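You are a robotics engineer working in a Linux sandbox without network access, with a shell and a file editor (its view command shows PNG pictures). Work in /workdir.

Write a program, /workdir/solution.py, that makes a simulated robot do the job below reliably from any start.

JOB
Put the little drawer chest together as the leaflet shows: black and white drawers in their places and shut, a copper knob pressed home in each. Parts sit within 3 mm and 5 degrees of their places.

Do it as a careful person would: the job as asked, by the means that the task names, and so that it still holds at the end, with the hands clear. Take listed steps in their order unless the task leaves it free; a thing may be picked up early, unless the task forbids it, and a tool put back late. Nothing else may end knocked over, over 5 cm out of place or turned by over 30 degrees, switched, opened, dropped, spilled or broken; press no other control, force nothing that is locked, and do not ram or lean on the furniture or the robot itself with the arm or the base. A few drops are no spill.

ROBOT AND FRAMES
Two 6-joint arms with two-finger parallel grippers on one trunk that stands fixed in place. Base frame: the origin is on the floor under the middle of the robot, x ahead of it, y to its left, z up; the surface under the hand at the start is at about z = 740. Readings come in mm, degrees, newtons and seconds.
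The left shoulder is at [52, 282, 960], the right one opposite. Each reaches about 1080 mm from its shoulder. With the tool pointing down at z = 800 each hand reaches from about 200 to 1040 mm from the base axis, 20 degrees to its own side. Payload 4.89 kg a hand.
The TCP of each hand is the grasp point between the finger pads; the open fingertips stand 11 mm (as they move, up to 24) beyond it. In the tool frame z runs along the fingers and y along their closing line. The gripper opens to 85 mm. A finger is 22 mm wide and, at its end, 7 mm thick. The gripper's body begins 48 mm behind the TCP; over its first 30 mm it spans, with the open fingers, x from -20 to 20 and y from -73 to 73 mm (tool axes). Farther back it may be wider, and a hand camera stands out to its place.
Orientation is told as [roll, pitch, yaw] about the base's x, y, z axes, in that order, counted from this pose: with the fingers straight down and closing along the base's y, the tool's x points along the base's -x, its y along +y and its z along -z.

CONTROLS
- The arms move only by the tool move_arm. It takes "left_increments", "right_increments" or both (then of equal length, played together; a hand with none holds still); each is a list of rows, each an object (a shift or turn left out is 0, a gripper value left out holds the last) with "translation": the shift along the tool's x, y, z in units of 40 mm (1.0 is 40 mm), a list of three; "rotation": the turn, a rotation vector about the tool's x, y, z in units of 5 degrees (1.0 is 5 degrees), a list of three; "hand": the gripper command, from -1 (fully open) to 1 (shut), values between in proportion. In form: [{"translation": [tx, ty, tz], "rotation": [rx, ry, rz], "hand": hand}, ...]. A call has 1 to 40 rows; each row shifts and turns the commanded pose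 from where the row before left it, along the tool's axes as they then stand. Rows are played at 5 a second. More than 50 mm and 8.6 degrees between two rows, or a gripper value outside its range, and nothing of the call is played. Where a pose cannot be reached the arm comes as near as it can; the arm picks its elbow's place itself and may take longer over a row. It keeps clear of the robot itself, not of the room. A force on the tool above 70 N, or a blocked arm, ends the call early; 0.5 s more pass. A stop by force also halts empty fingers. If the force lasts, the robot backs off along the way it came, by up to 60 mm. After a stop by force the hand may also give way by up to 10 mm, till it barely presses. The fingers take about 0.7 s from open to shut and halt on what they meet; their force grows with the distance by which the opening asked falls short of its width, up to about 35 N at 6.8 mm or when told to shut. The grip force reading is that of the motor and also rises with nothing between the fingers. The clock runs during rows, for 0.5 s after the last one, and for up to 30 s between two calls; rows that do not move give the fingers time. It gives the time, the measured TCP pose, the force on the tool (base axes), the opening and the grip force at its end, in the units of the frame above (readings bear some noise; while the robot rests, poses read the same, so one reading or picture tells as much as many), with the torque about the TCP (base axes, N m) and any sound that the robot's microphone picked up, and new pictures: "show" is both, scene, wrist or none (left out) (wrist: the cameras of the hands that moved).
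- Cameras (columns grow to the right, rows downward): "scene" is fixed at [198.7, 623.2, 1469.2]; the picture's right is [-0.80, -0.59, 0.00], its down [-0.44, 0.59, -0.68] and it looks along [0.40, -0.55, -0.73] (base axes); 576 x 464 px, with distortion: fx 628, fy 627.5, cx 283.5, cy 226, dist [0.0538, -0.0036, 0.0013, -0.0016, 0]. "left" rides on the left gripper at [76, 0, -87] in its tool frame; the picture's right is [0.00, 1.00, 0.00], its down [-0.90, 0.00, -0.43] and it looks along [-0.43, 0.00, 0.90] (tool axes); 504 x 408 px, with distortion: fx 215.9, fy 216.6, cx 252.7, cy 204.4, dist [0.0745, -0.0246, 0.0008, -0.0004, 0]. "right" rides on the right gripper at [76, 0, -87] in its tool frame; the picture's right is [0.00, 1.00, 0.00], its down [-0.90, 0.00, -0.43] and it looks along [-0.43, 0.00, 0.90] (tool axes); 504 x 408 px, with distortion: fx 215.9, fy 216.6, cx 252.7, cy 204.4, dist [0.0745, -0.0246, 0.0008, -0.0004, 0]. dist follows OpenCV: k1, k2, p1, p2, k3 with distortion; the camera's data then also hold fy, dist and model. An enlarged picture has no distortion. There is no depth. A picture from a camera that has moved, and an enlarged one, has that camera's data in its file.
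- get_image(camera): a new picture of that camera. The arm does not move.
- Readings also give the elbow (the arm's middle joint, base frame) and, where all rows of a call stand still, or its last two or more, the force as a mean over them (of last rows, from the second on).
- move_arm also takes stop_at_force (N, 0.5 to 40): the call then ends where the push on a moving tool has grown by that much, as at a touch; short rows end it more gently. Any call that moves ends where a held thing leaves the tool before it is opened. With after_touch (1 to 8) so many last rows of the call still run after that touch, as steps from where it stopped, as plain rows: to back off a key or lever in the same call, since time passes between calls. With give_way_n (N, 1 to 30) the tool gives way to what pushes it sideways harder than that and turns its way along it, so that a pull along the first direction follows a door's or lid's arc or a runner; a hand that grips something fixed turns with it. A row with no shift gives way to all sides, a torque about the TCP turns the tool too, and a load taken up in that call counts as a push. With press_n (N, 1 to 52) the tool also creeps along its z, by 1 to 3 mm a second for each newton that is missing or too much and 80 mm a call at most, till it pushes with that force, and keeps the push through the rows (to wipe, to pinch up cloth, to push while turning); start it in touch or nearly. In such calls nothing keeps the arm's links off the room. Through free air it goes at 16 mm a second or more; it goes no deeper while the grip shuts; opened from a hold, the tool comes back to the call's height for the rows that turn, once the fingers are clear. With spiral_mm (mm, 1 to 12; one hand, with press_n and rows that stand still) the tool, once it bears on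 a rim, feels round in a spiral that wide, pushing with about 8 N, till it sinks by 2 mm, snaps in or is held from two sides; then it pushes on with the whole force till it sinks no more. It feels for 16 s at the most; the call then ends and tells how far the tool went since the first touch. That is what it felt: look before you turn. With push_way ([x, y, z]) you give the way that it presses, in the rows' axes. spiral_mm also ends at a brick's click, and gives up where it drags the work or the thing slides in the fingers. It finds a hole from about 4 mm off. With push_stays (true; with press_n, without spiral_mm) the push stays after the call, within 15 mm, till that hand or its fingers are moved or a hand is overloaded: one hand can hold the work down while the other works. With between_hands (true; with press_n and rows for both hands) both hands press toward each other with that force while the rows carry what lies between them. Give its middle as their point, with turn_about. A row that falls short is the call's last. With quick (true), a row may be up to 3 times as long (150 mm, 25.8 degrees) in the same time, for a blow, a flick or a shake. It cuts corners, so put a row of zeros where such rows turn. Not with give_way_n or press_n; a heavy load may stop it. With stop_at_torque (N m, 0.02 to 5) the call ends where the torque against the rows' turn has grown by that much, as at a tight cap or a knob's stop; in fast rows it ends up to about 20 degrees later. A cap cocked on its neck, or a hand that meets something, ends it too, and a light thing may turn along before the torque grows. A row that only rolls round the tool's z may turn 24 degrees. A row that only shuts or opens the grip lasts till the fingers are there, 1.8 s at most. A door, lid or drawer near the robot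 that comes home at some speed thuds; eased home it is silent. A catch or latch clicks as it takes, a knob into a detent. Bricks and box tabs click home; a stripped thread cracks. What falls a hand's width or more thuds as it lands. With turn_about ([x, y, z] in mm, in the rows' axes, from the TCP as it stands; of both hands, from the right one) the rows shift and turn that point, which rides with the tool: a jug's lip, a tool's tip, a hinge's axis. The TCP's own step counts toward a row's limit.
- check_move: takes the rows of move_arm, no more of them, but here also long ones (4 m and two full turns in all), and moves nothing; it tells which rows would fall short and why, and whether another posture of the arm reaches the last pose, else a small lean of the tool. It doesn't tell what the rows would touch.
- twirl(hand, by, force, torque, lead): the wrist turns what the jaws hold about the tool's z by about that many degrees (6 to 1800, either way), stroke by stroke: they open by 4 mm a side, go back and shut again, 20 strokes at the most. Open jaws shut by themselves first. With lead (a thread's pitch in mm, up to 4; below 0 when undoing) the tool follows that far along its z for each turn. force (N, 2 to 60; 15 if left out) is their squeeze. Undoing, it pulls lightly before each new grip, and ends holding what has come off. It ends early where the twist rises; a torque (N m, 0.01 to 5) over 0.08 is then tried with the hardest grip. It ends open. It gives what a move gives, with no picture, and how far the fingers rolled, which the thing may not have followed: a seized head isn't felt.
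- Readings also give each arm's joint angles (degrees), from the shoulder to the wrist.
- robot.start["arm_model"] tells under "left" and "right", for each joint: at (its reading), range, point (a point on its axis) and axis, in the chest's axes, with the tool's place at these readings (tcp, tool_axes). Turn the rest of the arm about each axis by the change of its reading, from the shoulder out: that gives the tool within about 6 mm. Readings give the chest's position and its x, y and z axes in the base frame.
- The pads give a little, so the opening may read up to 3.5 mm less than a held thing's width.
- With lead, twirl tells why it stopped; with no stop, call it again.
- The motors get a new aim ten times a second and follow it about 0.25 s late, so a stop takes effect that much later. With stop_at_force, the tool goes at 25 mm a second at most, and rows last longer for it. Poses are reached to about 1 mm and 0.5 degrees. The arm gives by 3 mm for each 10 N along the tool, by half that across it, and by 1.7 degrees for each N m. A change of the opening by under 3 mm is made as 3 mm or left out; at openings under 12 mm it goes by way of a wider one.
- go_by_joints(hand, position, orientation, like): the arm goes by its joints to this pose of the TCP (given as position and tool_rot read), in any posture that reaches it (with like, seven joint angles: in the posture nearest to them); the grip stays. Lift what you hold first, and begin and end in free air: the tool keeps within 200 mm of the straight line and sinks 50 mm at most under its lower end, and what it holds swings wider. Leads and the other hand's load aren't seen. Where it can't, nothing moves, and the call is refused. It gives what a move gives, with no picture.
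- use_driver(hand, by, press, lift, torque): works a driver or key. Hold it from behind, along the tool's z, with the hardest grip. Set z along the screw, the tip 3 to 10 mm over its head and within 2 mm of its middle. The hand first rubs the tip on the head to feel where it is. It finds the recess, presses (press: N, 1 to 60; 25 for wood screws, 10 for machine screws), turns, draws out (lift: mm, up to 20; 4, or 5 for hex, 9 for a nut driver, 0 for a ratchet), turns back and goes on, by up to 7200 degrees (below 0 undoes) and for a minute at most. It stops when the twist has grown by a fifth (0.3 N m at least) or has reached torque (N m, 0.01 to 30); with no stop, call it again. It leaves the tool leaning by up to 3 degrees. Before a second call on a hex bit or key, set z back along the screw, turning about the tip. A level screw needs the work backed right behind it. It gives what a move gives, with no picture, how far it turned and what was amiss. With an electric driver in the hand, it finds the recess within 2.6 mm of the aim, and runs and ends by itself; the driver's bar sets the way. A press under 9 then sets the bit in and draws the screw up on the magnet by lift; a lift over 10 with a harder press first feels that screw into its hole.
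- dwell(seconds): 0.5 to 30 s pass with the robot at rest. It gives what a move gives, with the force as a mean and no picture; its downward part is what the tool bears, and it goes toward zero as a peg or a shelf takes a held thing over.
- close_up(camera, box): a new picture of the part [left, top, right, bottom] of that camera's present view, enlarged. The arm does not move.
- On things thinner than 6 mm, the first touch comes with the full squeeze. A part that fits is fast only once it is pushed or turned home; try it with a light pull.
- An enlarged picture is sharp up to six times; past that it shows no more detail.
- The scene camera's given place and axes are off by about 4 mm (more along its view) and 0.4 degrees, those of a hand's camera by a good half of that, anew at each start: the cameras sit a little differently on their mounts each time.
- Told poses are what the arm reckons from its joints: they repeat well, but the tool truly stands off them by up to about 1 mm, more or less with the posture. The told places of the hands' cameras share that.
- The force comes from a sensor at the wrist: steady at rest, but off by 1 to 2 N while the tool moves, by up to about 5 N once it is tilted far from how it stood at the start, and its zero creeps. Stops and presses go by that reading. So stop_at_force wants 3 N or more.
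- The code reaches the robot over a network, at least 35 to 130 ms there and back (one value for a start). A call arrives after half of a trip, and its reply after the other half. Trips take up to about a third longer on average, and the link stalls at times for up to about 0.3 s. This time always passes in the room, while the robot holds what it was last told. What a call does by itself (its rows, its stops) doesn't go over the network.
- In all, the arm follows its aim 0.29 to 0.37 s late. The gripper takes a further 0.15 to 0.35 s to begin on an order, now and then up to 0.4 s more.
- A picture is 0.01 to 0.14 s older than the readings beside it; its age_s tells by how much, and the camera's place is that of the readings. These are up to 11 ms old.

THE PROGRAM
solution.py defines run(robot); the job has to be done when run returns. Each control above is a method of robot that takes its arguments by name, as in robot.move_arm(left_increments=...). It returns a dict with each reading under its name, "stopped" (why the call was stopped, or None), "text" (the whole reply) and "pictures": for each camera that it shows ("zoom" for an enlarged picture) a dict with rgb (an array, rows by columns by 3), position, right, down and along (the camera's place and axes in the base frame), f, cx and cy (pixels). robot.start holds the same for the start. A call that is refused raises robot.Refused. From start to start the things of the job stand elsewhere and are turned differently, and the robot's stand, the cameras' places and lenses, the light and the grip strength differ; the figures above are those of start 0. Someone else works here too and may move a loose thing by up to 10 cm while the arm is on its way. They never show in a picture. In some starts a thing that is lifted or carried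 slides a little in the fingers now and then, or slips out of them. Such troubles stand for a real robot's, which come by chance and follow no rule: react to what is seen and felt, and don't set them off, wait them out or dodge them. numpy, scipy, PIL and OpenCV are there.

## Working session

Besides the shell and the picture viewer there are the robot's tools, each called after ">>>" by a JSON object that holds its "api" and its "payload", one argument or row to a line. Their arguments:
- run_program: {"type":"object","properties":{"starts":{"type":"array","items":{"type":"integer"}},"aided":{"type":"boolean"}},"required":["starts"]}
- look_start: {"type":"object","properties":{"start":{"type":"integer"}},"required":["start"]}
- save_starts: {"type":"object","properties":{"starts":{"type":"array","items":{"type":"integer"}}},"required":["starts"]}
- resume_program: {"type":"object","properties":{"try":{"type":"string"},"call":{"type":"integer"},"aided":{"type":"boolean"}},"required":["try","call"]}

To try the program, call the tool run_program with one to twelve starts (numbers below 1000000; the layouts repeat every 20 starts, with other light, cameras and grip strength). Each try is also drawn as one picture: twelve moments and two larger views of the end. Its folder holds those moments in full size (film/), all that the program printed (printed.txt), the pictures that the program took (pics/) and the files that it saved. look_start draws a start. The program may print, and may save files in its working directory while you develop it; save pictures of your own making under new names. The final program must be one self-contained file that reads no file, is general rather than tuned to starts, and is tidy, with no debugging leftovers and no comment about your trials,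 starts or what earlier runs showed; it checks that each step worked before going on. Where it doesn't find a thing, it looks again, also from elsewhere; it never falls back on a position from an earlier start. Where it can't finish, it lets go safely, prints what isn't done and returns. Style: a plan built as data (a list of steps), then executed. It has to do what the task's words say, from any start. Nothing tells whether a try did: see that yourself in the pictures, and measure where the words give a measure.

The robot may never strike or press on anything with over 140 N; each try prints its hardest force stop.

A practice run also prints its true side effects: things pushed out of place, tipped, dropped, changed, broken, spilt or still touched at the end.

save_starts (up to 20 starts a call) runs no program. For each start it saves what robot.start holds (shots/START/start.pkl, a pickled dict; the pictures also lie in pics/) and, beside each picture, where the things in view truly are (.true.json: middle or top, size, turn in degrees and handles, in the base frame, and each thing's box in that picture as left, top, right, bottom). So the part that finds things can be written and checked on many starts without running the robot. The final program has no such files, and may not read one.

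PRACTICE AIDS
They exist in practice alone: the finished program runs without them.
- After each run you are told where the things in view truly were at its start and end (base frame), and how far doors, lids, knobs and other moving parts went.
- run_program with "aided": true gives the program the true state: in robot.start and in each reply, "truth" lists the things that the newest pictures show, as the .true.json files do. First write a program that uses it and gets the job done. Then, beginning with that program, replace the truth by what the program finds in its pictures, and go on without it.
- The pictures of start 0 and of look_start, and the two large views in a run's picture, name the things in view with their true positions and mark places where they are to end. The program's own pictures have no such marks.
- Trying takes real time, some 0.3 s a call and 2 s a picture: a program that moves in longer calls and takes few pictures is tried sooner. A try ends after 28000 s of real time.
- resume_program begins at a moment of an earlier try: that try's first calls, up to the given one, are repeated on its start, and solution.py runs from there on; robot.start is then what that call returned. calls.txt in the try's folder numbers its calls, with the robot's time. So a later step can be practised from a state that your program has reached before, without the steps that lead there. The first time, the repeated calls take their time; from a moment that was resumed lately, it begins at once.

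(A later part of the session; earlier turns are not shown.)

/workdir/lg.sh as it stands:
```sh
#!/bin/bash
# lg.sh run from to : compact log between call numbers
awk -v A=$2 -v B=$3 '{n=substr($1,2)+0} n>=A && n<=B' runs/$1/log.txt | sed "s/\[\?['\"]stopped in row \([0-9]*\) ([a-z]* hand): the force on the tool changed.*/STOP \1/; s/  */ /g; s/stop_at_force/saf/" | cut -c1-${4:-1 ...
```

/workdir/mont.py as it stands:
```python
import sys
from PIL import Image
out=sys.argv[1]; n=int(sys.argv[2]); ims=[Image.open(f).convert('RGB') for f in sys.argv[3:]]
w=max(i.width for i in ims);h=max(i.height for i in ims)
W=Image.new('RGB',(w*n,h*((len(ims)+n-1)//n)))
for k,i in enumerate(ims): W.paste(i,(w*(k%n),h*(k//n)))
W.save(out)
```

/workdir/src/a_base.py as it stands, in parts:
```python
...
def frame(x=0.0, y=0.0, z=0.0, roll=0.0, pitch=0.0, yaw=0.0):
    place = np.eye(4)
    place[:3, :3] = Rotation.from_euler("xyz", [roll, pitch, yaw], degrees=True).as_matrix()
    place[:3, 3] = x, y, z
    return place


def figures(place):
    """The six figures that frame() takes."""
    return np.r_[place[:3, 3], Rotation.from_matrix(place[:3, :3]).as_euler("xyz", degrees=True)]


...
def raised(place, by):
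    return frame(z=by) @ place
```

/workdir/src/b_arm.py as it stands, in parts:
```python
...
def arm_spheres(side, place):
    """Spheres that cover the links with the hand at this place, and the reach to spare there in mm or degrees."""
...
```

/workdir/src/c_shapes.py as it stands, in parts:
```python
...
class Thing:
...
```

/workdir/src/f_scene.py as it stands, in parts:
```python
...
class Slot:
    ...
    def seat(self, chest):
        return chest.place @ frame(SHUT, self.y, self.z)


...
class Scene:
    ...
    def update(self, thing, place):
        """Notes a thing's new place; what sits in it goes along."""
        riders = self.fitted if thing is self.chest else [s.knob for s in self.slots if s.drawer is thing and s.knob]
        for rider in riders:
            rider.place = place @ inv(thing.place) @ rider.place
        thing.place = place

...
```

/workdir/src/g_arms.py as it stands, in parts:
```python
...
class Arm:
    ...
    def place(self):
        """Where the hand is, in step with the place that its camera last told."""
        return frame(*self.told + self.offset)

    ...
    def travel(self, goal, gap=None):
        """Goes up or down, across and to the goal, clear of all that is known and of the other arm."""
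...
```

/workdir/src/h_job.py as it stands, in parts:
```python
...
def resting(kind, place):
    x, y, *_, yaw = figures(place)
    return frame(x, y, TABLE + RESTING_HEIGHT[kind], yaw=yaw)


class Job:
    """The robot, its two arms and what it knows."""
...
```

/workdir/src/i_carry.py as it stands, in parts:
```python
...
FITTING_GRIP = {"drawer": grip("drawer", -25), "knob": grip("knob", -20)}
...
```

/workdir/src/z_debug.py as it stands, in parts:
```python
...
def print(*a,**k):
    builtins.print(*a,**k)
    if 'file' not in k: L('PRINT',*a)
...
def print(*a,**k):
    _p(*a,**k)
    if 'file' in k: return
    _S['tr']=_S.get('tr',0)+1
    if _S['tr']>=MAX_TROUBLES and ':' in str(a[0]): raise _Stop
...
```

>>> {"api": "run_program", "payload": {
  "starts": [40,41,44,45,46,48,49,50,52,53,54,55]
}}

```text
start 40: the program ran to its end; ended at 1320 s after 644 calls; force stops 0; side effects: none; picture: runs/034_start40/film.png
truly, at the start (base frame, mm): chest frame middle [468.0, 79.0, 798.0], turned 97.0 degrees; black mini drawer middle [674.0, 332.0, 762.0], turned -85.0 degrees; white mini drawer middle [525.0, 273.0, 762.0], turned -94.0 degrees; white mini drawer middle [492.0, -56.0, 762.0], turned -66.0 degrees; black mini drawer middle [562.0, -186.0, 762.0], turned -80.0 degrees; copper knob middle [596.0, 47.0, 750.0], turned 173.0 degrees; copper knob middle [594.0, -107.0, 750.0], turned -146.0 degrees; copper knob middle [691.0, 163.0, 750.0], turned -15.0 degrees; copper knob middle [603.0, 104.0, 750.0], turned -36.0 degrees; knob block middle [690.0, -150.0, 748.0], turned -90.0 degrees
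truly, at the end (base frame, mm): chest frame middle [527.0, 90.0, 798.0], turned -90.0 degrees; black mini drawer middle [522.0, 59.0, 828.0], turned -90.0 degrees; white mini drawer middle [522.0, 121.0, 828.0], turned -90.0 degrees; white mini drawer middle [522.0, 59.0, 782.0], turned -90.0 degrees; black mini drawer middle [523.0, 121.0, 782.0], turned -90.0 degrees; copper knob middle [470.0, 121.0, 781.0], turned 93.0 degrees; copper knob middle [470.0, 59.0, 827.0], turned -90.0 degrees; copper knob middle [470.0, 121.0, 827.0], turned 154.0 degrees; copper knob middle [469.0, 60.0, 781.0], turned 89.0 degrees; ball cage middle [560.0, -510.0, 752.0], turned -80.0 degrees; turntable base middle [570.0, -760.0, 778.0], turned -90.0 degrees
put in the bottom right knob: the knob is not where it was expected
stand the chest facing the robot: the knob is not where it was expected
stand the chest facing the robot: the knob slipped out of the left hand
The chest is put together.

start 41: the program ran to its end; ended at 1305 s after 664 calls; force stops 0; side effects: none; picture: runs/034_start41/film.png
truly, at the start (base frame, mm): chest frame middle [554.0, 46.0, 798.0], turned 58.0 degrees; black mini drawer middle [438.0, 297.0, 762.0], turned -52.0 degrees; white mini drawer middle [609.0, 215.0, 762.0], turned -112.0 degrees; white mini drawer middle [525.0, -106.0, 762.0], turned -96.0 degrees; black mini drawer middle [473.0, -227.0, 762.0], turned -97.0 degrees; copper knob middle [747.0, 150.0, 750.0], turned 143.0 degrees; copper knob middle [543.0, -321.0, 750.0], turned -179.0 degrees; copper knob middle [715.0, -22.0, 750.0], turned -83.0 degrees; copper knob middle [748.0, -131.0, 750.0], turned -173.0 degrees; knob block middle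 [690.0, -200.0, 748.0], turned -90.0 degrees; drawer chest leaflet middle [894.0, 30.0, 873.0], turned -90.0 degrees
truly, at the end (base frame, mm): chest frame middle [576.0, 49.0, 798.0], turned -89.0 degrees; black mini drawer middle [570.0, 79.0, 782.0], turned -89.0 degrees; white mini drawer middle [571.0, 80.0, 828.0], turned -88.0 degrees; white mini drawer middle [572.0, 18.0, 782.0], turned -88.0 degrees; black mini drawer middle [572.0, 18.0, 828.0], turned -89.0 degrees; copper knob middle [519.0, 16.0, 781.0], turned 90.0 degrees; copper knob middle [519.0, 17.0, 827.0], turned 95.0 degrees; copper knob middle [518.0, 78.0, 781.0], turned -131.0 degrees; copper knob middle [517.0, 79.0, 827.0], turned -86.0 degrees; ball cage middle [560.0, -560.0, 752.0], turned -80.0 degrees
put in the bottom left drawer: the drawer has slid in the fingers
put in the bottom right drawer: the drawer has slid in the fingers
put in the bottom right knob: the knob slipped out of the right hand
put in the bottom right knob: the knob has slid in the fingers
The chest is put together.

start 44: the program ran to its end; ended at 810 s after 453 calls; force stops 0; side effects: none; picture: runs/034_start44/film.png
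truly, at the start (base frame, mm): chest frame middle [746.0, 135.0, 798.0], turned 96.0 degrees; black mini drawer middle [664.0, 290.0, 762.0], turned -99.0 degrees; white mini drawer middle [537.0, 136.0, 762.0], turned -73.0 degrees; white mini drawer middle [505.0, -30.0, 762.0], turned -58.0 degrees; black mini drawer middle [500.0, -142.0, 762.0], turned -108.0 degrees; copper knob middle [654.0, -220.0, 750.0], turned -50.0 degrees; copper knob middle [660.0, -139.0, 750.0], turned -38.0 degrees; copper knob middle [613.0, -304.0, 750.0], turned -153.0 degrees; copper knob middle [597.0, -86.0, 750.0], turned -8.0 degrees; knob block middle [740.0, -200.0, 748.0], turned -90.0 degrees
truly, at the end (base frame, mm): chest frame middle [654.0, 130.0, 798.0], turned -90.0 degrees; black mini drawer middle [649.0, 161.0, 782.0], turned -89.0 degrees; white mini drawer middle [649.0, 161.0, 828.0], turned -90.0 degrees; white mini drawer middle [649.0, 99.0, 782.0], turned -90.0 degrees; black mini drawer middle [649.0, 100.0, 828.0], turned -90.0 degrees; copper knob middle [596.0, 161.0, 827.0], turned 119.0 degrees; copper knob middle [596.0, 99.0, 781.0], turned 103.0 degrees; copper knob middle [596.0, 100.0, 827.0], turned 105.0 degrees; copper knob middle [596.0, 161.0, 781.0], turned 125.0 degrees; ball cage middle [610.0, -560.0, 752.0], turned -80.0 degrees
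stand the chest facing the robot: the drawer is not where it was expected
The chest is put together.

start 45: the program ran to its end; ended at 868 s after 458 calls; force stops 0; side effects: none; picture: runs/034_start45/film.png
truly, at the start (base frame, mm): chest frame middle [608.0, 144.0, 798.0], turned -6.0 degrees; black mini drawer middle [628.0, 473.0, 762.0], turned -53.0 degrees; white mini drawer middle [605.0, 346.0, 762.0], turned -111.0 degrees; white mini drawer middle [618.0, 18.0, 762.0], turned -98.0 degrees; black mini drawer middle [648.0, -113.0, 762.0], turned -115.0 degrees; copper knob middle [720.0, 236.0, 750.0], turned -158.0 degrees; copper knob middle [741.0, 97.0, 750.0], turned 100.0 degrees; copper knob middle [836.0, -203.0, 750.0], turned 128.0 degrees; copper knob middle [535.0, -2.0, 750.0], turned -120.0 degrees; knob block middle [740.0, -50.0, 748.0], turned -90.0 degrees; steel ball middle [752.0, -351.0, 762.0], turned 90.0 degrees; ball cage middle [610.0, -410.0, 752.0], turned -80.0 degrees; drawer chest leaflet middle [883.0, 129.0, 873.0], turned -93.0 degrees
truly, at the end (base frame, mm): chest frame middle [616.0, 153.0, 798.0], turned -89.0 degrees; black mini drawer middle [611.0, 122.0, 828.0], turned -89.0 degrees; white mini drawer middle [611.0, 121.0, 782.0], turned -89.0 degrees; white mini drawer middle [610.0, 184.0, 828.0], turned -89.0 degrees; black mini drawer middle [610.0, 184.0, 782.0], turned -89.0 degrees; copper knob middle [559.0, 121.0, 827.0], turned -91.0 degrees; copper knob middle [557.0, 183.0, 781.0], turned 99.0 degrees; copper knob middle [558.0, 120.0, 781.0], turned 123.0 degrees; copper knob middle [557.0, 183.0, 827.0], turned -81.0 degrees; turntable base middle [620.0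, -660.0, 778.0], turned -90.0 degrees
The chest is put together.

start 46: the program ran to its end; ended at 910 s after 469 calls; force stops 0; side effects: none; picture: runs/034_start46/film.png
truly, at the start (base frame, mm): chest frame middle [459.0, -32.0, 798.0], turned 88.0 degrees; black mini drawer middle [521.0, 291.0, 762.0], turned -102.0 degrees; white mini drawer middle [625.0, 10.0, 762.0], turned -57.0 degrees; white mini drawer middle [451.0, -168.0, 762.0], turned -72.0 degrees; black mini drawer middle [511.0, -273.0, 762.0], turned -90.0 degrees; copper knob middle [549.0, -380.0, 750.0], turned 130.0 degrees; copper knob middle [745.0, -338.0, 750.0], turned 30.0 degrees; copper knob middle [738.0, -243.0, 750.0], turned 99.0 degrees; copper knob middle [756.0, -155.0, 750.0], turned 145.0 degrees; steel ball middle [702.0, -551.0, 762.0], turned 90.0 degrees; steel ball middle [748.0, -551.0, 762.0], turned 90.0 degrees; drawer chest leaflet middle [893.0, 16.0, 873.0], turned -90.0 degrees; steel ball middle [702.0, -597.0, 762.0], turned 90.0 degrees; steel ball middle [748.0, -597.0, 762.0], turned 90.0 degrees; ball cage middle [560.0, -610.0, 752.0], turned -80.0 degrees; knob block middle [690.0, -250.0, 748.0], turned -90.0 degrees
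truly, at the end (base frame, mm): chest frame middle [520.0, 91.0, 798.0], turned -88.0 degrees; black mini drawer middle [514.0, 121.0, 782.0], turned -88.0 degrees; white mini drawer middle [514.0, 121.0, 828.0], turned -88.0 degrees; white mini drawer middle [516.0, 60.0, 782.0], turned -88.0 degrees; black mini drawer middle [516.0, 60.0, 828.0], turned -88.0 degrees; copper knob middle [461.0, 119.0, 781.0], turned 143.0 degrees; copper knob middle [463.0, 58.0, 781.0], turned 124.0 degrees; copper knob middle [461.0, 119.0, 827.0], turned 92.0 degrees; copper knob middle [463.0, 58.0, 827.0], turned 94.0 degrees; ball cage middle [560.0, -610.0, 752.0], turned -80.0 degrees
put in the bottom left knob: the knob is not where it was expected
The chest is put together.

start 48: the program ran to its end; ended at 1731 s after 874 calls; force stops 0; side effects: dc block was pushed out of place; picture: runs/034_start48/film.png
truly, at the start (base frame, mm): chest frame middle [530.0, 92.0, 798.0], turned 121.0 degrees; black mini drawer middle [717.0, 373.0, 762.0], turned -67.0 degrees; white mini drawer middle [601.0, 250.0, 762.0], turned -102.0 degrees; white mini drawer middle [675.0, -2.0, 762.0], turned -90.0 degrees; black mini drawer middle [610.0, -103.0, 762.0], turned -131.0 degrees; copper knob middle [784.0, 202.0, 750.0], turned -157.0 degrees; copper knob middle [657.0, 108.0, 750.0], turned 13.0 degrees; copper knob middle [778.0, 14.0, 750.0], turned -153.0 degrees; copper knob middle [624.0, -264.0, 750.0], turned 139.0 degrees; knob block middle [740.0, -150.0, 748.0], turned -90.0 degrees; steel ball middle [752.0, -451.0, 762.0], turned 90.0 degrees; ball cage middle [610.0, -510.0, 752.0], turned -80.0 degrees
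truly, at the end (base frame, mm): chest frame middle [540.0, 88.0, 798.0], turned -92.0 degrees; black mini drawer middle [537.0, 119.0, 782.0], turned -92.0 degrees; white mini drawer middle [534.0, 58.0, 782.0], turned -92.0 degrees; white mini drawer middle [537.0, 119.0, 828.0], turned -92.0 degrees; black mini drawer middle [535.0, 58.0, 828.0], turned -92.0 degrees; copper knob middle [484.0, 121.0, 827.0], turned 89.0 degrees; copper knob middle [482.0, 59.0, 781.0], turned 89.0 degrees; copper knob middle [826.0, -101.0, 750.0], turned 115.0 degrees; copper knob middle [484.0, 121.0, 781.0], turned -154.0 degrees; ball cage middle [610.0, -510.0, 752.0], turned -80.0 degrees
put in the bottom left drawer: the drawer is not where it was expected
put in the bottom left drawer: the drawer has slid in the fingers
put in the bottom right drawer: the drawer slipped out of the left hand
put in the top right knob: no hand can move the knob
put in the top right knob: no hand can move the knob
put in the top right knob: no hand can move the knob
put in the top right knob: no hand can move the knob
put in the top right knob: no hand can move the knob
put in the top right knob: no hand can move the knob
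put in the top right knob: no hand can move the knob
put in the top right knob: no hand can move the knob
put in the top right knob: no hand can move the knob
DEBUG STOP

start 49: the program ran to its end; ended at 1229 s after 741 calls; force stops 0; side effects: none; picture: runs/034_start49/film.png
truly, at the start (base frame, mm): chest frame middle [688.0, 121.0, 798.0], turned 91.0 degrees; black mini drawer middle [472.0, 312.0, 762.0], turned -74.0 degrees; white mini drawer middle [462.0, 158.0, 762.0], turned -72.0 degrees; white mini drawer middle [592.0, -152.0, 762.0], turned -89.0 degrees; black mini drawer middle [466.0, -164.0, 762.0], turned -84.0 degrees; copper knob middle [552.0, 29.0, 750.0], turned -58.0 degrees; copper knob middle [751.0, -62.0, 750.0], turned -38.0 degrees; copper knob middle [639.0, -22.0, 750.0], turned -174.0 degrees; copper knob middle [466.0, -52.0, 750.0], turned 107.0 degrees; knob block middle [690.0, -200.0, 748.0], turned -90.0 degrees; steel ball middle [702.0, -501.0, 762.0], turned 90.0 degrees; steel ball middle [748.0, -501.0, 762.0], turned 90.0 degrees
truly, at the end (base frame, mm): chest frame middle [642.0, 130.0, 798.0], turned -91.0 degrees; black mini drawer middle [637.0, 161.0, 782.0], turned -91.0 degrees; white mini drawer middle [636.0, 99.0, 782.0], turned -91.0 degrees; white mini drawer middle [638.0, 161.0, 828.0], turned -91.0 degrees; black mini drawer middle [636.0, 100.0, 828.0], turned -91.0 degrees; copper knob middle [585.0, 162.0, 781.0], turned 101.0 degrees; copper knob middle [583.0, 146.0, 750.0], turned -162.0 degrees; copper knob middle [583.0, 100.0, 781.0], turned 90.0 degrees; copper knob middle [585.0, 162.0, 827.0], turned 91.0 degrees; ball cage middle [560.0, -560.0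, 752.0], turned -80.0 degrees
put in the top right knob: the knob slipped out of the right hand
Not done: stand the chest facing the robot; put in the top right knob; press the top right knob home; check the whole chest

start 50: the program ran to its end; ended at 1161 s after 619 calls; force stops 0; side effects: none; picture: runs/034_start50/film.png
truly, at the start (base frame, mm): chest frame middle [684.0, 148.0, 798.0], turned -179.0 degrees; black mini drawer middle [610.0, 327.0, 762.0], turned -102.0 degrees; white mini drawer middle [490.0, 194.0, 762.0], turned -85.0 degrees; white mini drawer middle [482.0, -33.0, 762.0], turned -105.0 degrees; black mini drawer middle [577.0, -221.0, 762.0], turned -74.0 degrees; copper knob middle [342.0, -44.0, 750.0], turned 122.0 degrees; copper knob middle [664.0, -52.0, 750.0], turned -106.0 degrees; copper knob middle [731.0, 55.0, 750.0], turned -34.0 degrees; copper knob middle [754.0, -135.0, 750.0], turned -70.0 degrees; knob block middle [690.0, -200.0, 748.0], turned -90.0 degrees
truly, at the end (base frame, mm): chest frame middle [658.0, 154.0, 798.0], turned -92.0 degrees; black mini drawer middle [654.0, 185.0, 782.0], turned -92.0 degrees; white mini drawer middle [652.0, 123.0, 782.0], turned -92.0 degrees; white mini drawer middle [654.0, 184.0, 828.0], turned -92.0 degrees; black mini drawer middle [652.0, 122.0, 828.0], turned -92.0 degrees; copper knob middle [602.0, 187.0, 781.0], turned 97.0 degrees; copper knob middle [599.0, 124.0, 827.0], turned 83.0 degrees; copper knob middle [602.0, 186.0, 827.0], turned -93.0 degrees; copper knob middle [599.0, 125.0, 781.0], turned 101.0 degrees; ball cage middle [560.0, -560.0, 752.0], turned -80.0 degrees
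put in the bottom left drawer: the drawer slipped out of the left hand
put in the bottom right drawer: the drawer has slid in the fingers
put in the bottom right drawer: the drawer has slid in the fingers
The chest is put together.

start 52: the program ran to its end; ended at 873 s after 459 calls; force stops 0; side effects: none; picture: runs/034_start52/film.png
truly, at the start (base frame, mm): chest frame middle [604.0, 79.0, 798.0], turned -29.0 degrees; black mini drawer middle [668.0, 358.0, 762.0], turned -68.0 degrees; white mini drawer middle [602.0, 208.0, 762.0], turned -89.0 degrees; white mini drawer middle [588.0, -70.0, 762.0], turned -77.0 degrees; black mini drawer middle [419.0, -96.0, 762.0], turned -60.0 degrees; copper knob middle [611.0, -172.0, 750.0], turned -117.0 degrees; copper knob middle [718.0, 98.0, 750.0], turned -101.0 degrees; copper knob middle [728.0, -277.0, 750.0], turned -59.0 degrees; copper knob middle [520.0, -190.0, 750.0], turned -141.0 degrees; knob block middle [690.0, -150.0, 748.0], turned -90.0 degrees; drawer chest leaflet middle [864.0, 11.0, 873.0], turned -89.0 degrees
truly, at the end (base frame, mm): chest frame middle [616.0, 72.0, 798.0], turned -90.0 degrees; black mini drawer middle [611.0, 41.0, 828.0], turned -90.0 degrees; white mini drawer middle [611.0, 103.0, 828.0], turned -90.0 degrees; white mini drawer middle [611.0, 41.0, 782.0], turned -90.0 degrees; black mini drawer middle [611.0, 103.0, 782.0], turned -90.0 degrees; copper knob middle [558.0, 41.0, 781.0], turned 38.0 degrees; copper knob middle [559.0, 103.0, 827.0], turned -91.0 degrees; copper knob middle [559.0, 40.0, 827.0], turned 71.0 degrees; copper knob middle [558.0, 103.0, 781.0], turned 102.0 degrees; ball cage middle [560.0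, -510.0, 752.0], turned -80.0 degrees; turntable base middle [570.0, -760.0, 778.0], turned -90.0 degrees
put in the top right knob: no hand can move the knob
The chest is put together.

start 53: the program ran to its end; ended at 802 s after 427 calls; force stops 0; side effects: none; picture: runs/034_start53/film.png
truly, at the start (base frame, mm): chest frame middle [624.0, 99.0, 798.0], turned -165.0 degrees; black mini drawer middle [489.0, 388.0, 762.0], turned -120.0 degrees; white mini drawer middle [554.0, 267.0, 762.0], turned -83.0 degrees; white mini drawer middle [587.0, -65.0, 762.0], turned -114.0 degrees; black mini drawer middle [506.0, -181.0, 762.0], turned -84.0 degrees; copper knob middle [754.0, -152.0, 750.0], turned -88.0 degrees; copper knob middle [611.0, -206.0, 750.0], turned -130.0 degrees; copper knob middle [749.0, -19.0, 750.0], turned 130.0 degrees; copper knob middle [715.0, -273.0, 750.0], turned 163.0 degrees; knob block middle [690.0, -150.0, 748.0], turned -90.0 degrees; steel ball middle [702.0, -451.0, 762.0], turned 90.0 degrees; steel ball middle [748.0, -451.0, 762.0], turned 90.0 degrees; steel ball middle [702.0, -497.0, 762.0], turned 90.0 degrees; ball cage middle [560.0, -510.0, 752.0], turned -80.0 degrees; steel ball middle [748.0, -497.0, 762.0], turned 90.0 degrees
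truly, at the end (base frame, mm): chest frame middle [639.0, 89.0, 798.0], turned -90.0 degrees; black mini drawer middle [634.0, 58.0, 828.0], turned -90.0 degrees; white mini drawer middle [634.0, 121.0, 828.0], turned -90.0 degrees; white mini drawer middle [633.0, 58.0, 782.0], turned -90.0 degrees; black mini drawer middle [634.0, 120.0, 782.0], turned -90.0 degrees; copper knob middle [581.0, 59.0, 781.0], turned 102.0 degrees; copper knob middle [581.0, 121.0, 781.0], turned 87.0 degrees; copper knob middle [581.0, 59.0, 827.0], turned -91.0 degrees; copper knob middle [581.0, 121.0, 827.0], turned 92.0 degrees; ball cage middle [560.0, -510.0, 752.0], turned -80.0 degrees; turntable base middle [570.0, -760.0, 778.0], turned -90.0 degrees
The chest is put together.

start 54: the program ran to its end; ended at 996 s after 513 calls; force stops 0; side effects: none; picture: runs/034_start54/film.png
truly, at the start (base frame, mm): chest frame middle [681.0, 117.0, 798.0], turned 72.0 degrees; black mini drawer middle [527.0, 429.0, 762.0], turned -72.0 degrees; white mini drawer middle [469.0, 178.0, 762.0], turned -121.0 degrees; white mini drawer middle [545.0, -6.0, 762.0], turned -88.0 degrees; black mini drawer middle [502.0, -142.0, 762.0], turned -119.0 degrees; copper knob middle [788.0, 46.0, 750.0], turned -75.0 degrees; copper knob middle [678.0, -65.0, 750.0], turned -166.0 degrees; copper knob middle [831.0, -163.0, 750.0], turned 163.0 degrees; copper knob middle [512.0, -225.0, 750.0], turned -116.0 degrees; ball cage middle [610.0, -460.0, 752.0], turned -80.0 degrees; steel ball middle [752.0, -401.0, 762.0], turned 90.0 degrees; knob block middle [740.0, -100.0, 748.0], turned -90.0 degrees; steel ball middle [752.0, -447.0, 762.0],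 turned 90.0 degrees
truly, at the end (base frame, mm): chest frame middle [657.0, 112.0, 798.0], turned -90.0 degrees; black mini drawer middle [652.0, 81.0, 828.0], turned -90.0 degrees; white mini drawer middle [652.0, 142.0, 828.0], turned -90.0 degrees; white mini drawer middle [652.0, 81.0, 782.0], turned -90.0 degrees; black mini drawer middle [652.0, 143.0, 782.0], turned -90.0 degrees; copper knob middle [599.0, 142.0, 827.0], turned 92.0 degrees; copper knob middle [599.0, 80.0, 781.0], turned -109.0 degrees; copper knob middle [599.0, 80.0, 827.0], turned -88.0 degrees; copper knob middle [599.0, 143.0, 781.0], turned 94.0 degrees; turntable base middle [620.0, -710.0, 778.0], turned -90.0 degrees; ball cage middle [610.0, -460.0, 752.0], turned -80.0 degrees
stand the chest facing the robot: the drawer is not where it was expected
The chest is put together.

start 55: the program ran to its end; ended at 900 s after 457 calls; force stops 0; side effects: none; picture: runs/034_start55/film.png
truly, at the start (base frame, mm): chest frame middle [530.0, 153.0, 798.0], turned 3.0 degrees; black mini drawer middle [661.0, 500.0, 762.0], turned -96.0 degrees; white mini drawer middle [542.0, 355.0, 762.0], turned -61.0 degrees; white mini drawer middle [559.0, 11.0, 762.0], turned -94.0 degrees; black mini drawer middle [542.0, -100.0, 762.0], turned -101.0 degrees; copper knob middle [635.0, -65.0, 750.0], turned -50.0 degrees; copper knob middle [703.0, 278.0, 750.0], turned 87.0 degrees; copper knob middle [675.0, 200.0, 750.0], turned -32.0 degrees; copper knob middle [778.0, 79.0, 750.0], turned -158.0 degrees; knob block middle [740.0, -50.0, 748.0], turned -90.0 degrees
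truly, at the end (base frame, mm): chest frame middle [557.0, 152.0, 798.0], turned -89.0 degrees; black mini drawer middle [553.0, 121.0, 828.0], turned -89.0 degrees; white mini drawer middle [553.0, 120.0, 782.0], turned -89.0 degrees; white mini drawer middle [551.0, 182.0, 828.0], turned -89.0 degrees; black mini drawer middle [551.0, 183.0, 782.0], turned -88.0 degrees; copper knob middle [498.0, 181.0, 781.0], turned 118.0 degrees; copper knob middle [500.0, 119.0, 781.0], turned 100.0 degrees; copper knob middle [499.0, 181.0, 827.0], turned 92.0 degrees; copper knob middle [500.0, 120.0, 827.0], turned 94.0 degrees; turntable base middle [620.0, -660.0, 778.0], turned -90.0 degrees
The chest is put together.
```

```bash
cd /workdir; grep -n -v "fit \|   mv" runs/034_start48/log.txt | cut -c1-330 | head -120
```

```text
1:[6] survey t 10.7
13:[34]   scene [('drawer', 'white', [602.0, 248.0, -12.0]), ('drawer', 'black', [717.0, 371.0, 23.0]), ('knob', '', [658.0, 105.0, 13.0]), ('knob', '', [780.0, 11.0, -152.0]), ('knob', '', [785.0, 200.0, -157.0]), ('drawer', 'white', [676.0, -4.0, -0.0]), ('drawer', 'black', [610.0, -105.0, -41.0]), ('block', '', [740.0, -151.0
14:[34] find_front t 57.3
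17:[38] guide_chest [520.  90. 740.   0.   0.   0.] t 69.1
24:[48] find_front t 96.0
27:[51] insert_drawer bottom left t 99.1
29:[55] pick_up right drawer[ 610. -105.] [-21.4   0.   32.1   0.  -25.    0. ] t 114.9
31:[59] TROUBLE in pick_up the drawer is not where it was expected
32:[59] TROUBLE in insert_drawer the drawer is not where it was expected
33:[59] PRINT put in the bottom left drawer: the drawer is not where it was expected
34:[59] lift_hands t 121.6
35:[62] survey t 131.6
47:[90]   scene [('drawer', 'white', [602.0, 248.0, -12.0]), ('drawer', 'black', [717.0, 371.0, 23.0]), ('knob', '', [658.0, 105.0, 13.0]), ('knob', '', [780.0, 11.0, -152.0]), ('knob', '', [785.0, 199.0, -157.0]), ('drawer', 'white', [676.0, -4.0, -0.0]), ('drawer', 'black', [554.0, -71.0, -40.0]), ('block', '', [740.0, -151.0,
48:[90] find_front t 179.9
51:[94] insert_drawer bottom left t 191.1
53:[97] pick_up left drawer[717. 371.] [-21.4   0.   32.1   0.  -25.    0. ] t 194.4
59:[109] TROUBLE in insert_drawer the drawer has slid in the fingers
60:[109] PRINT put in the bottom left drawer: the drawer has slid in the fingers
61:[109] empty_hands t 220.1
63:[110] put_down left [405.  -71.8 740.    0.    0.    0. ] t 220.1
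67:[118] lift_hands t 234.2
68:[121] survey t 244.3
81:[150]   scene [('drawer', 'white', [602.0, 248.0, -12.0]), ('knob', '', [658.0, 105.0, 14.0]), ('knob', '', [780.0, 11.0, -152.0]), ('knob', '', [785.0, 199.0, -157.0]), ('drawer', 'white', [676.0, -4.0, -0.0]), ('drawer', 'black', [554.0, -71.0, -40.0]), ('block', '', [740.0, -151.0, 90.0]), ('drawer', 'black', [405.0, -74.0
82:[150] find_front t 285.5
85:[154] insert_drawer bottom left t 296.3
87:[158] pick_up right drawer[405. -74.] [-21.4   0.   32.1   0.  -25.    0. ] t 311.8
98:[179] shut_drawer bottom left t 345.1
104:[191]   state [(-0.6, None, 0)]
105:[191] insert_drawer bottom right t 361.0
107:[195] pick_up left drawer[602. 248.] [-21.4   0.   32.1   0.  -25.    0. ] t 376.2
113:[207] TROUBLE in insert_drawer the drawer slipped out of the left hand
114:[207] PRINT put in the bottom right drawer: the drawer slipped out of the left hand
115:[207] lift_hands t 422.4
117:[211] survey t 434.6
128:[238]   scene [('knob', '', [657.0, 105.0, 13.0]), ('knob', '', [785.0, 200.0, -156.0]), ('drawer', 'white', [585.0, -65.0, -118.0]), ('knob', '', [826.0, -104.0, -156.0]), ('drawer', 'white', [423.0, -84.0, 19.0]), ('block', '', [702.0, -270.0, -53.0]), ('knob', '', [623.0, -266.0, 139.0]), ('drawer', 'black', [495.0, -37.0
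129:[238] find_front t 480.6
131:[241] relocate   t 492.2
132:[241] pick_up right drawer[585. -65.] [-13.   0.  34.   0.   0.   0.] t 492.2
137:[252] put_down right [630.  -81.4 740.    0.    0.    0. ] t 519.6
141:[260] relocate   t 535.2
142:[260] pick_up right drawer[423. -84.] [-13.   0.  34.   0.   0.   0.] t 535.2
147:[268] put_down right [ 380. -108.  740.    0.    0.    0.] t 551.4
151:[276] relocate   t 563.8
152:[276] pick_up right drawer[495. -37.] [ -4.6  -0.   32.1   0.  -25.  180. ] t 563.8
157:[284] put_down right [505.  -60.4 740.    0.    0.    0. ] t 582.5
161:[292] insert_drawer bottom right t 595.4
163:[296] pick_up right drawer[ 380. -108.] [-21.4   0.   32.1   0.  -25.    0. ] t 606.0
174:[320] shut_drawer bottom right t 644.8
180:[332]   state [(-0.6, None, 0), (0.5, None, 0)]
181:[332] insert_drawer top left t 661.3
183:[335] pick_up right drawer[630. -81.] [-21.4   0.   32.1   0.  -25.    0. ] t 664.2
194:[360] shut_drawer top left t 710.5
200:[373]   state [(-0.6, None, 0), (0.5, None, 0), (3.9, None, 0)]
201:[373] shut_drawer top left t 729.4
207:[385]   state [(-0.6, None, 0), (0.5, None, 0), (2.6, None, 0)]
208:[385] shut_drawer top left t 742.9
214:[397]   state [(-0.6, None, 0), (0.5, None, 0), (2.5, None, 0)]
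215:[397] shut_drawer top left t 756.2
221:[409]   state [(-0.6, None, 0), (0.5, None, 0), (2.3, None, 0)]
222:[409] shut_drawer top left t 769.3
228:[421]   state [(-0.6, None, 0), (0.5, None, 0), (2.6, None, 0)]
229:[421] shut_drawer top left t 782.6
235:[433]   state [(-0.6, None, 0), (0.5, None, 0), (0.3, None, 0)]
236:[433] insert_drawer top right t 795.7
238:[436] pick_up right drawer[506. -61.] [-21.4   0.   32.1   0.  -25.    0. ] t 798.7
249:[459] shut_drawer top right t 836.3
255:[472]   state [(-0.6, None, 0), (0.5, None, 0), (0.3, None, 0), (0.0, None, 0)]
256:[472] insert_knob bottom left t 855.1
259:[476] pick_up right knob[ 623. -266.] [-16.    0.   18.7   0.  -20.    0. ] t 858.1
265:[488] place_backstop bottom left t 886.1
274:[514]   state [(0.2, -0.0, 1), (0.5, None, 0), (0.3, None, 0), (0.0, None, 0)]
275:[514] insert_knob bottom right t 937.5
276:[514] relocate   t 937.5
277:[514] pick_up left knob[657. 105.] [  2.9  -0.   18.8   0.  -25.  180. ] t 937.5
282:[525] put_down left [680.  -25.7 750.    0.    0.    0. ] t 966.2
286:[533]   state [(0.2, -0.0, 1), (0.5, None, 0), (0.3, None, 0), (0.0, None, 0)]
287:[533] insert_knob bottom right t 978.8
290:[540] pick_up right knob[679. -24.] [-16.    0.   18.7   0.  -20.    0. ] t 1000.8
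296:[552] place_backstop bottom right t 1024.6
306:[579]   state [(0.2, -0.0, 1), (-0.4, -0.0, 1), (0.3, None, 0), (0.0, None, 0)]
307:[579] insert_knob top left t 1079.0
308:[579] relocate   t 1079.0
309:[579] pick_up left knob[785. 200.] [ -7.5   0.   16.4   0.    0.  180. ] t 1079.0
314:[590] put_down left [780.   94.5 750.    0.    0.    0. ] t 1105.2
318:[598]   state [(0.2, -0.0, 1), (-0.4, -0.0, 1), (0.3, None, 0), (0.0, None, 0)]
319:[598] insert_knob top left t 1121.3
322:[605] pick_up right knob[779.  96.] [-16.    0.   18.7   0.  -20.    0. ] t 1143.1
328:[617] place_backstop top left t 1170.2
337:[643]   state [(0.2, -0.0, 1), (-0.4, -0.0, 1), (-0.5, 0.0, 1), (0.0, None, 0)]
338:[643] insert_knob top right t 1220.9
339:[643] relocate   t 1220.9
340:[643] TROUBLE in relocate no hand can move the knob
341:[643] TROUBLE in insert_knob no hand can move the knob
342:[643] PRINT put in the top right knob: no hand can move the knob
343:[643] lift_hands t 1220.9
344:[646] survey t 1231.5
353:[671]   scene [('knob', '', [827.0, -104.0, -156.0]), ('block', '', [702.0, -270.0, -53.0]), ('chest', '', [539.0, 88.0, -2.0]), ('drawer', 'black', [536.0, 119.0, -2.0]), ('knob', '', [483.0, 120.0, -2.0]), ('drawer', 'white', [534.0, 57.0, -2.0]), ('knob', '', [481.0, 58.0, -2.0]), ('drawer', 'white', [536.0, 119.0, -2.0])
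354:[671] find_front t 1278.5
356:[674] insert_knob top right t 1289.9
357:[674] relocate   t 1289.9
358:[674] TROUBLE in relocate no hand can move the knob
359:[674] TROUBLE in insert_knob no hand can move the knob
360:[674] PRINT put in the top right knob: no hand can move the knob
361:[674] lift_hands t 1289.9
362:[675] survey t 1295.6
369:[698]   scene [('knob', '', [826.0, -103.0, -154.0]), ('block', '', [702.0, -270.0, -53.0]), ('chest', '', [540.0, 87.0, -2.0]), ('drawer', 'black', [536.0, 119.0, -2.0]), ('knob', '', [483.0, 119.0, -2.0]), ('drawer', 'white', [535.0, 57.0, -2.0]), ('knob', '', [482.0, 58.0, -2.0]), ('drawer', 'white', [536.0, 119.0, -2.0])
370:[698] find_front t 1340.2
372:[701] insert_knob top right t 1351.2
373:[701] relocate   t 1351.2
374:[701] TROUBLE in relocate no hand can move the knob
375:[701] TROUBLE in insert_knob no hand can move the knob
376:[701] PRINT put in the top right knob: no hand can move the knob
377:[701] lift_hands t 1351.2
378:[702] survey t 1357.1
387:[727]   scene [('knob', '', [826.0, -103.0, -154.0]), ('block', '', [702.0, -270.0, 127.0]), ('chest', '', [540.0, 87.0, -2.0]), ('drawer', 'black', [536.0, 118.0, -2.0]), ('knob', '', [483.0, 119.0, -2.0]), ('drawer', 'white', [535.0, 56.0, -2.0]), ('knob', '', [482.0, 58.0, -2.0]), ('drawer', 'white', [536.0, 118.0, -2.0])
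388:[727] find_front t 1402.9
390:[730] insert_knob top right t 1414.0
391:[730] relocate   t 1414.0
392:[730] TROUBLE in relocate no hand can move the knob
393:[730] TROUBLE in insert_knob no hand can move the knob
```

View /workdir/runs/034_start48/film.png

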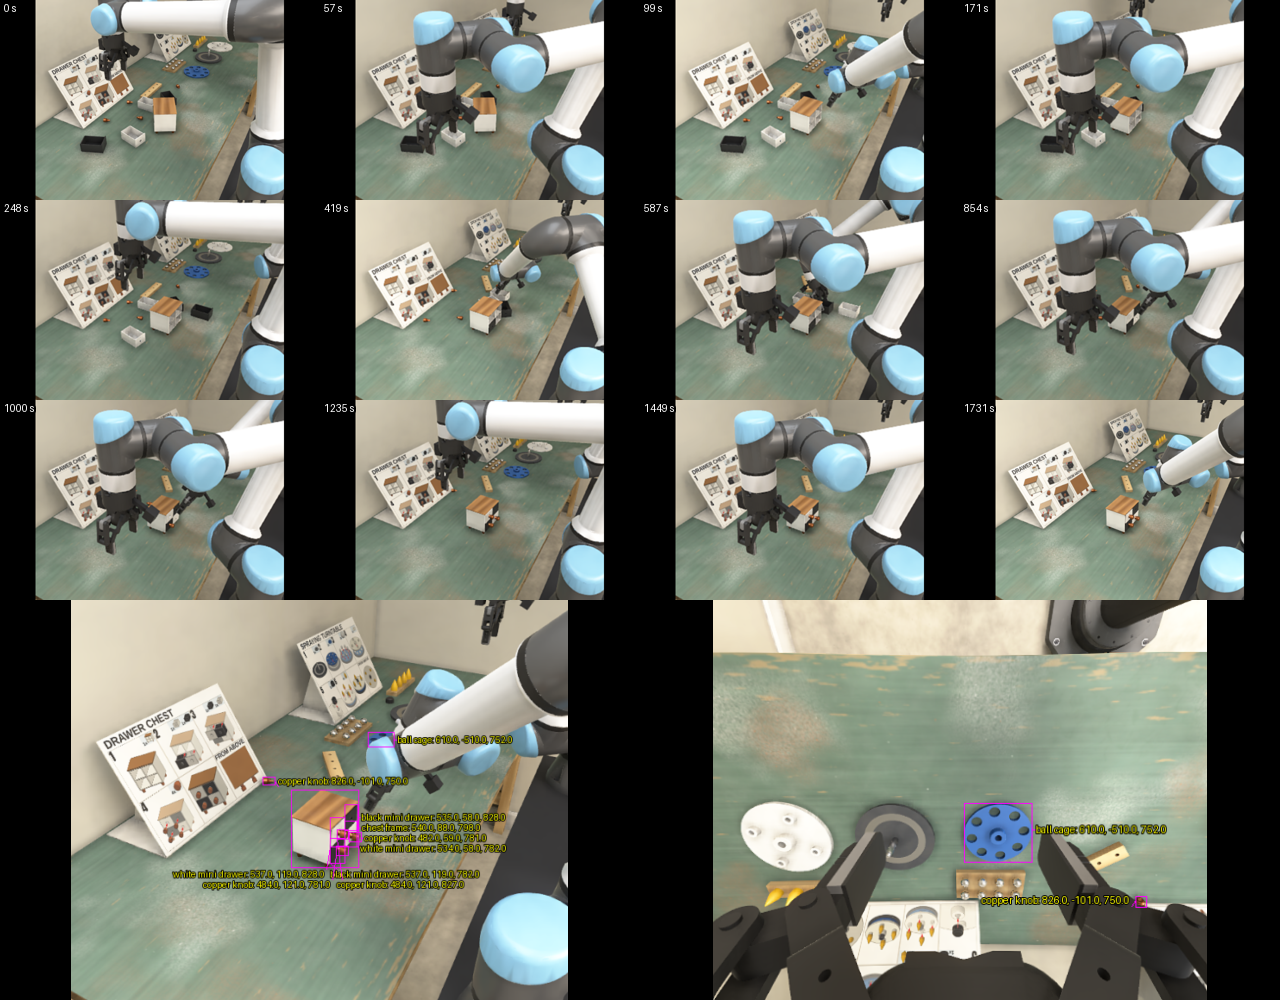

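```bash
cd /workdir && ./lg.sh 034_start48 191 238 | cut -c1-260; sed -n '203,209p' runs/034_start48/calls.txt | cut -c1-300; ls runs/034_start48 | head -5; ls runs/034_start48/film
```

```text
[191] fit drawer 0.87 [518.2 119.5 758.6 -0. -0.1 -1.1] d 
[191] state [(-0.6, None, 0)]
[191] insert_drawer bottom right t 361.0
[195] fit chest 0.76 [522.3 89.1 740.3 -0. 0. -1.6] d [ 0.6 -0. 0.3 0. -0.9] 
[195] pick_up left drawer[602. 248.] [-21.4 0. 32.1 0. -25. 0. ] t 376.2
[199] fit drawer 0.78 [601.5 248.8 740.9 -0. -0. -12.1] d [-0.3 0.8 0.9 -0. 0. ] 
[201] mv l {'saf': 7} [580.2 253. 772.1] [ -0.1 -25.2 -12. ] F [ 0.3 -0.7 1.4] T [12. 9. 4.] gap 67.2 []
[202] fit drawer 0.83 [601.5 249.3 740.7 -0. -0. -12.1] d [-0.1 0.4 0.7 -0. -0. ] 
[205] fit drawer HELD 0.83 [602. 248.7 752.5 -0.3 0. -11.9] d [ 0.3 -0.1 0.1 -0. 0.2] 
[207] mv l {} [396.8 -64.2 802.7] [ -0.4 -25.1 -1.9] F [ 1.1 -1.1 0.8] T [15. 12. 3.] gap 4.5 ['stopped in row 15 (left hand): the held thing left the tool; the commanded
[207] TROUBLE in insert_drawer the drawer slipped out of the left hand
[207] PRINT put in the bottom right drawer: the drawer slipped out of the left hand
[207] lift_hands t 422.4
[210] mv l {} [ 396.4 -63.6 1099.2] [ -0.2 -25.1 -1.9] F [ 1. -0.3 0.7] T [ 5. 18. 1.] gap 85.1 ['heard: thud']
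[211] survey t 434.6
[214] fit knob 0.70 [657.5 105. 749.8 -0. -0. 13.4] d 
[215] fit knob 0.72 [ 784.8 199.7 749.8 -0. -0. -155.8] d 
[220] fit block 0.48 [537.5 81.9 739.9 0. -0. 88.4] d 
[221] fit drawer 0.84 [ 585.1 -65.1 742.4 0. -0. -117.9] d 
[222] fit knob 0.68 [ 826.4 -103.8 749.9 0. 0. -156.1] d 
[225] fit chest 0.82 [521.5 88.1 740.2 -0. -0. -1.6] d 
[226] fit drawer 0.83 [422.8 -84.1 741.2 -0. 0. 19.4] d 
[230] fit block 0.93 [ 702.2 -270.2 739. -0. 0. -52.7] d 
[231] fit knob 0.72 [ 623.2 -265.7 749.8 -0. -0. 138.8] d 
[238] fit drawer 0.76 [495. -37.5 740.4 -0. 0. -63.8] d 
[238] scene [('knob', '', [657.0, 105.0, 13.0]), ('knob', '', [785.0, 200.0, -156.0]), ('drawer', 'white', [585.0, -65.0, -118.0]), ('knob', '', [826.0, -104.0, -156.0]),
[238] find_front t 480.6
203 390.5 s move_arm
204 392.2 s move_arm
205 392.3 s close_up
206 419.0 s move_arm
207 422.4 s move_arm
208 425.3 s move_arm
209 427.6 s move_arm
calls.txt
f0009_drawer.jpg
f0010_drawer.jpg
f0011_knob.jpg
f0012_knob.jpg
00_0s.png
01_57s.png
02_99s.png
03_171s.png
04_248s.png
05_419s.png
06_587s.png
07_854s.png
08_1000s.png
09_1235s.png
10_1449s.png
11_1731s.png
```

```bash
cd /workdir && ./lg.sh 034_start48 97 118 | cut -c1-220; grep -n "^\[150\]   scene" runs/034_start48/log.txt; grep "^\[207\]    mv" runs/034_start48/log.txt; python mont.py v/m.png 2 runs/034_start48/film/04_248s.png runs/034_start48/film/05_419s.png runs/034_start48/f0205_drawer.jpg runs/034_start48/f0202_drawer.jpg
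```

```text
[97] fit chest 0.73 [520.2 89. 740.2 -0. 0. -1. ] d [0.1 0. 0.2 0. 0. ] 
[97] pick_up left drawer[717. 371.] [-21.4 0. 32.1 0. -25. 0. ] t 194.4
[101] fit drawer 0.88 [718.1 372.3 740.5 -0. -0. 23.4] d [ 1.4 0.8 0.5 -0. -0. ] 
[103] mv l {'saf': 7} [698.2 363.1 773.5] [ 0. -25.1 23.3] F [ 0.8 -0.5 1.7] T [ 4. 22. 5.] gap 67.2 []
[104] fit drawer 0.82 [718. 372.5 740.6 -0. 0. 23.4] d [ 0. 0.3 0.6 0. -0. ] 
[107] fit drawer HELD 0.77 [717.5 371.5 740.6 -0.1 -0.2 23.3] d [ -0.4 -0.2 -11.4 -0.2 -0. ] 
[109] fit drawer HELD 0.76 [405.7 121.1 760.9 -0. -0.1 -1. ] d [ 0.2 -0.1 -0.1 -0.2 -0. ] 
[109] TROUBLE in insert_drawer the drawer has slid in the fingers
[109] PRINT put in the bottom left drawer: the drawer has slid in the fingers
[109] empty_hands t 220.1
[110] fit drawer HELD 0.76 [405.8 121.1 760.9 -0.1 -0.1 -1. ] d [ 0. -0. 0. -0. -0.] 
[110] put_down left [405. -71.8 740. 0. 0. 0. ] t 220.1
[112] fit drawer HELD 0.74 [404.8 -71.4 752.9 -0.1 0.1 0.1] d [-0.1 0.1 0.1 -0. 0.1] 
[114] mv l {'saf': 4} [384.4 -72.5 785.2] [ 0.1 -24.9 0. ] F [ 0.7 -0.7 1.5] T [ 8. 17. 5.] gap 56.3 STOP 6
[118] fit drawer 0.89 [405.3 -72.4 740.6 -0. -0. 0.1] d [-0.5 -0. 0.6 -0. -0. ] 
[118] lift_hands t 234.2
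81:[150]   scene [('drawer', 'white', [602.0, 248.0, -12.0]), ('knob', '', [658.0, 105.0, 14.0]), ('knob', '', [780.0, 11.0, -152.0]), ('knob', '', [785.0, 199.0, -157.0]), ('drawer', 'white', [676.0, -4.0, -0.0]), ('drawer', 'black', [554.0, -71.0, -40.0]), ('block', '', [740.0, -151.0, 90.0]), ('drawer', 'black', [405.0, -74.0, 0.0]), ('knob', '', [623.0, -266.0, 139.0]), ('chest', '', [520.0, 89.0, -1.0])] [[[842.0, -126.0], [842.0, 300.0]], [[1046.0, 273.0], [1047.0, 546.0]], [[1040.0, -551.0], [1042.0, -183.0]], [[842.0, -752.0], [842.0, -552.0]]]
[207]    mv l {} [396.8 -64.2 802.7] [ -0.4 -25.1  -1.9] F [ 1.1 -1.1  0.8] T [15. 12.  3.] gap 4.5 ['stopped in row 15 (left hand): the held thing left the tool; the commanded pose is now the measured one']
```

View /workdir/v/m.png

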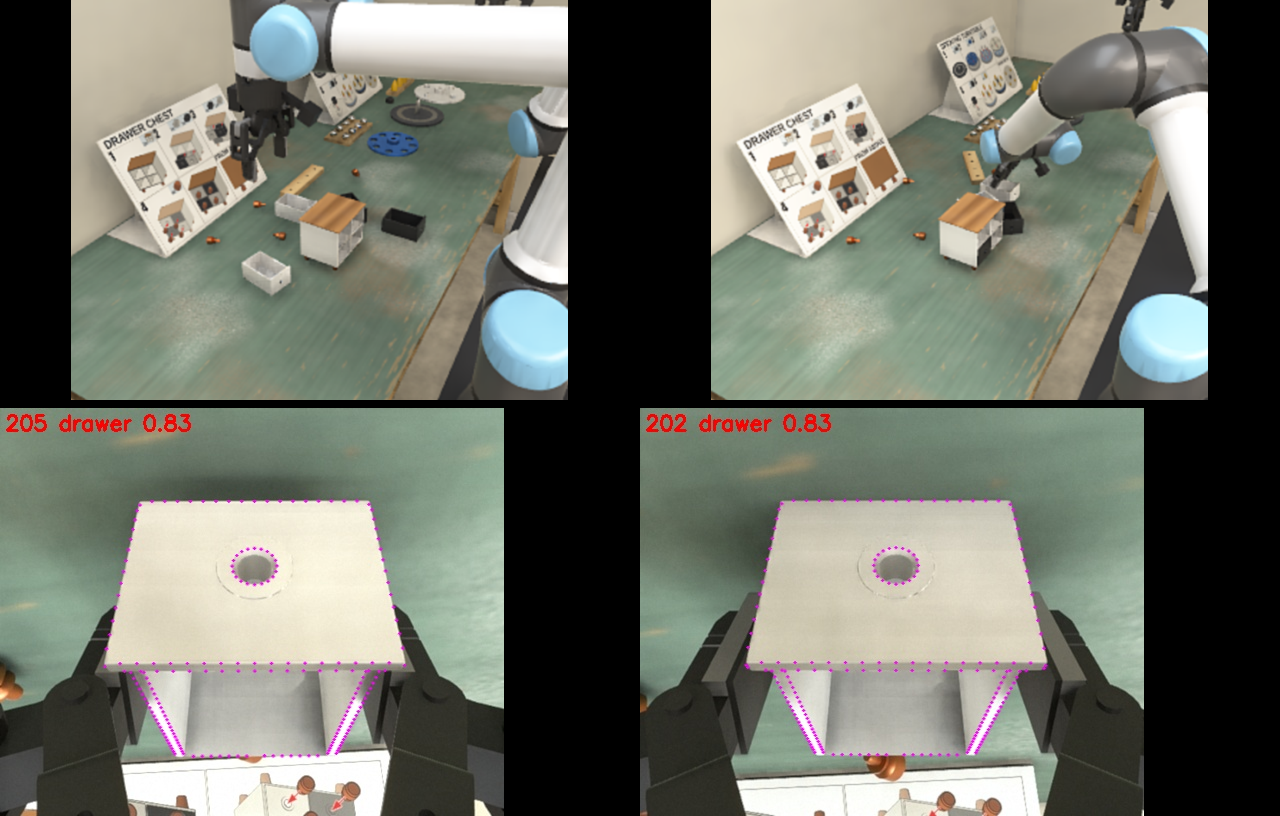

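```bash
cd /workdir && cat > t15.py <<'EOF'
from t12 import *
job=Job(R); sc=job.scene
sc.chest.place=frame(522.3,89.1,740,yaw=-1.6); sc.chest_seen=True
L=[('drawer',602,248,-12),('knob',658,105,14),('knob',780,11,-152),('knob',785,199,-157),('drawer',676,-4,0),('drawer',554,-71,-40),('block',740,-151,90),('knob',623,-266,139)]
sc.loose=[Thing(k,resting(k,frame(x,y,yaw=a))) for k,x,y,a in L]
sc.leaflets=[np.c_[np.array(f,float),[740,740]] for f in [[[842.0, -126.0], [842.0, 300.0]], [[1046.0, 273.0], [1047.0, 546.0]], [[1040.0, -551.0], [1042.0, -183.0]], [[842.0, -752.0], [842.0, -552.0]]]]
arm=job.left; d=sc.loose[0]; d.place=raised(d.place,12.5); arm.held=d; arm.in_hand=inv(FITTING_GRIP['drawer'])
f=figures(d.place@FITTING_GRIP['drawer'])
job.link.reading.update(left_position=f[:3],left_tool_rot=f[3:],left_finger_gap=56.4,right_position=[380,-600,1100],right_tool_rot=[0,0,0])
goal=sc.slots[1].seat(sc.chest)@frame(-112,0,.4)@FITTING_GRIP['drawer']
arm.move=lambda *pl,**k: print('  move',[figures(q)[[0,1,2,5]].round().tolist() for q in pl])
t=time.time(); arm.travel(goal); print(time.time()-t)
for y in range(350,0,-50):
    print(y,[round(arm_spheres('left',frame(x,y,784,pitch=-25))[1]) for x in range(330,480,25)])
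EOF
python t15.py
```

```text
  move [[581.0, 252.0, 802.0, -12.0], [721.0, 152.0, 802.0, -12.0], [761.0, 52.0, 802.0, -2.0], [761.0, -68.0, 802.0, -2.0], [601.0, -168.0, 802.0, -2.0], [501.0, -168.0, 802.0, -2.0], [401.0, -88.0, 802.0, -2.0], [384.0, 62.0, 802.0, -2.0], [384.0, 62.0, 793.0, -2.0]]
16.9770085811615
350 [-189, -156, -126, -97, -69, -42]
300 [-154, -127, -101, -75, -50, -24]
250 [-113, -92, -69, -46, -23, 0]
200 [-70, -52, -33, -12, 8, 30]
150 [-25, -9, 7, 25, 44, 63]
100 [21, 35, 50, 66, 82, 100]
50 [69, 81, 94, 108, 123, 139]
```

```bash
cd /workdir && python - <<'EOF'
import cv2,numpy as np
ims=[cv2.imread(f'runs/034_start48/film/{n}.png') for n in ('04_248s','05_419s')]
print(ims[0].shape)
cv2.imwrite('v/m.png',np.hstack([cv2.resize(i[130:330,190:430],None,fx=3,fy=3,interpolation=cv2.INTER_CUBIC) for i in ims]))
EOF
ls runs/034_start48/pics | head -3; ls runs/034_start48/pics | wc -l; ls runs/034_start48 | grep -v "^f0" 
```

```text
(400, 640, 3)
000_left.json
000_left.png
000_right.json
726
calls.txt
film
film.png
fits.pkl
log.txt
offsets.txt
pics
printed.txt
solution.py
```

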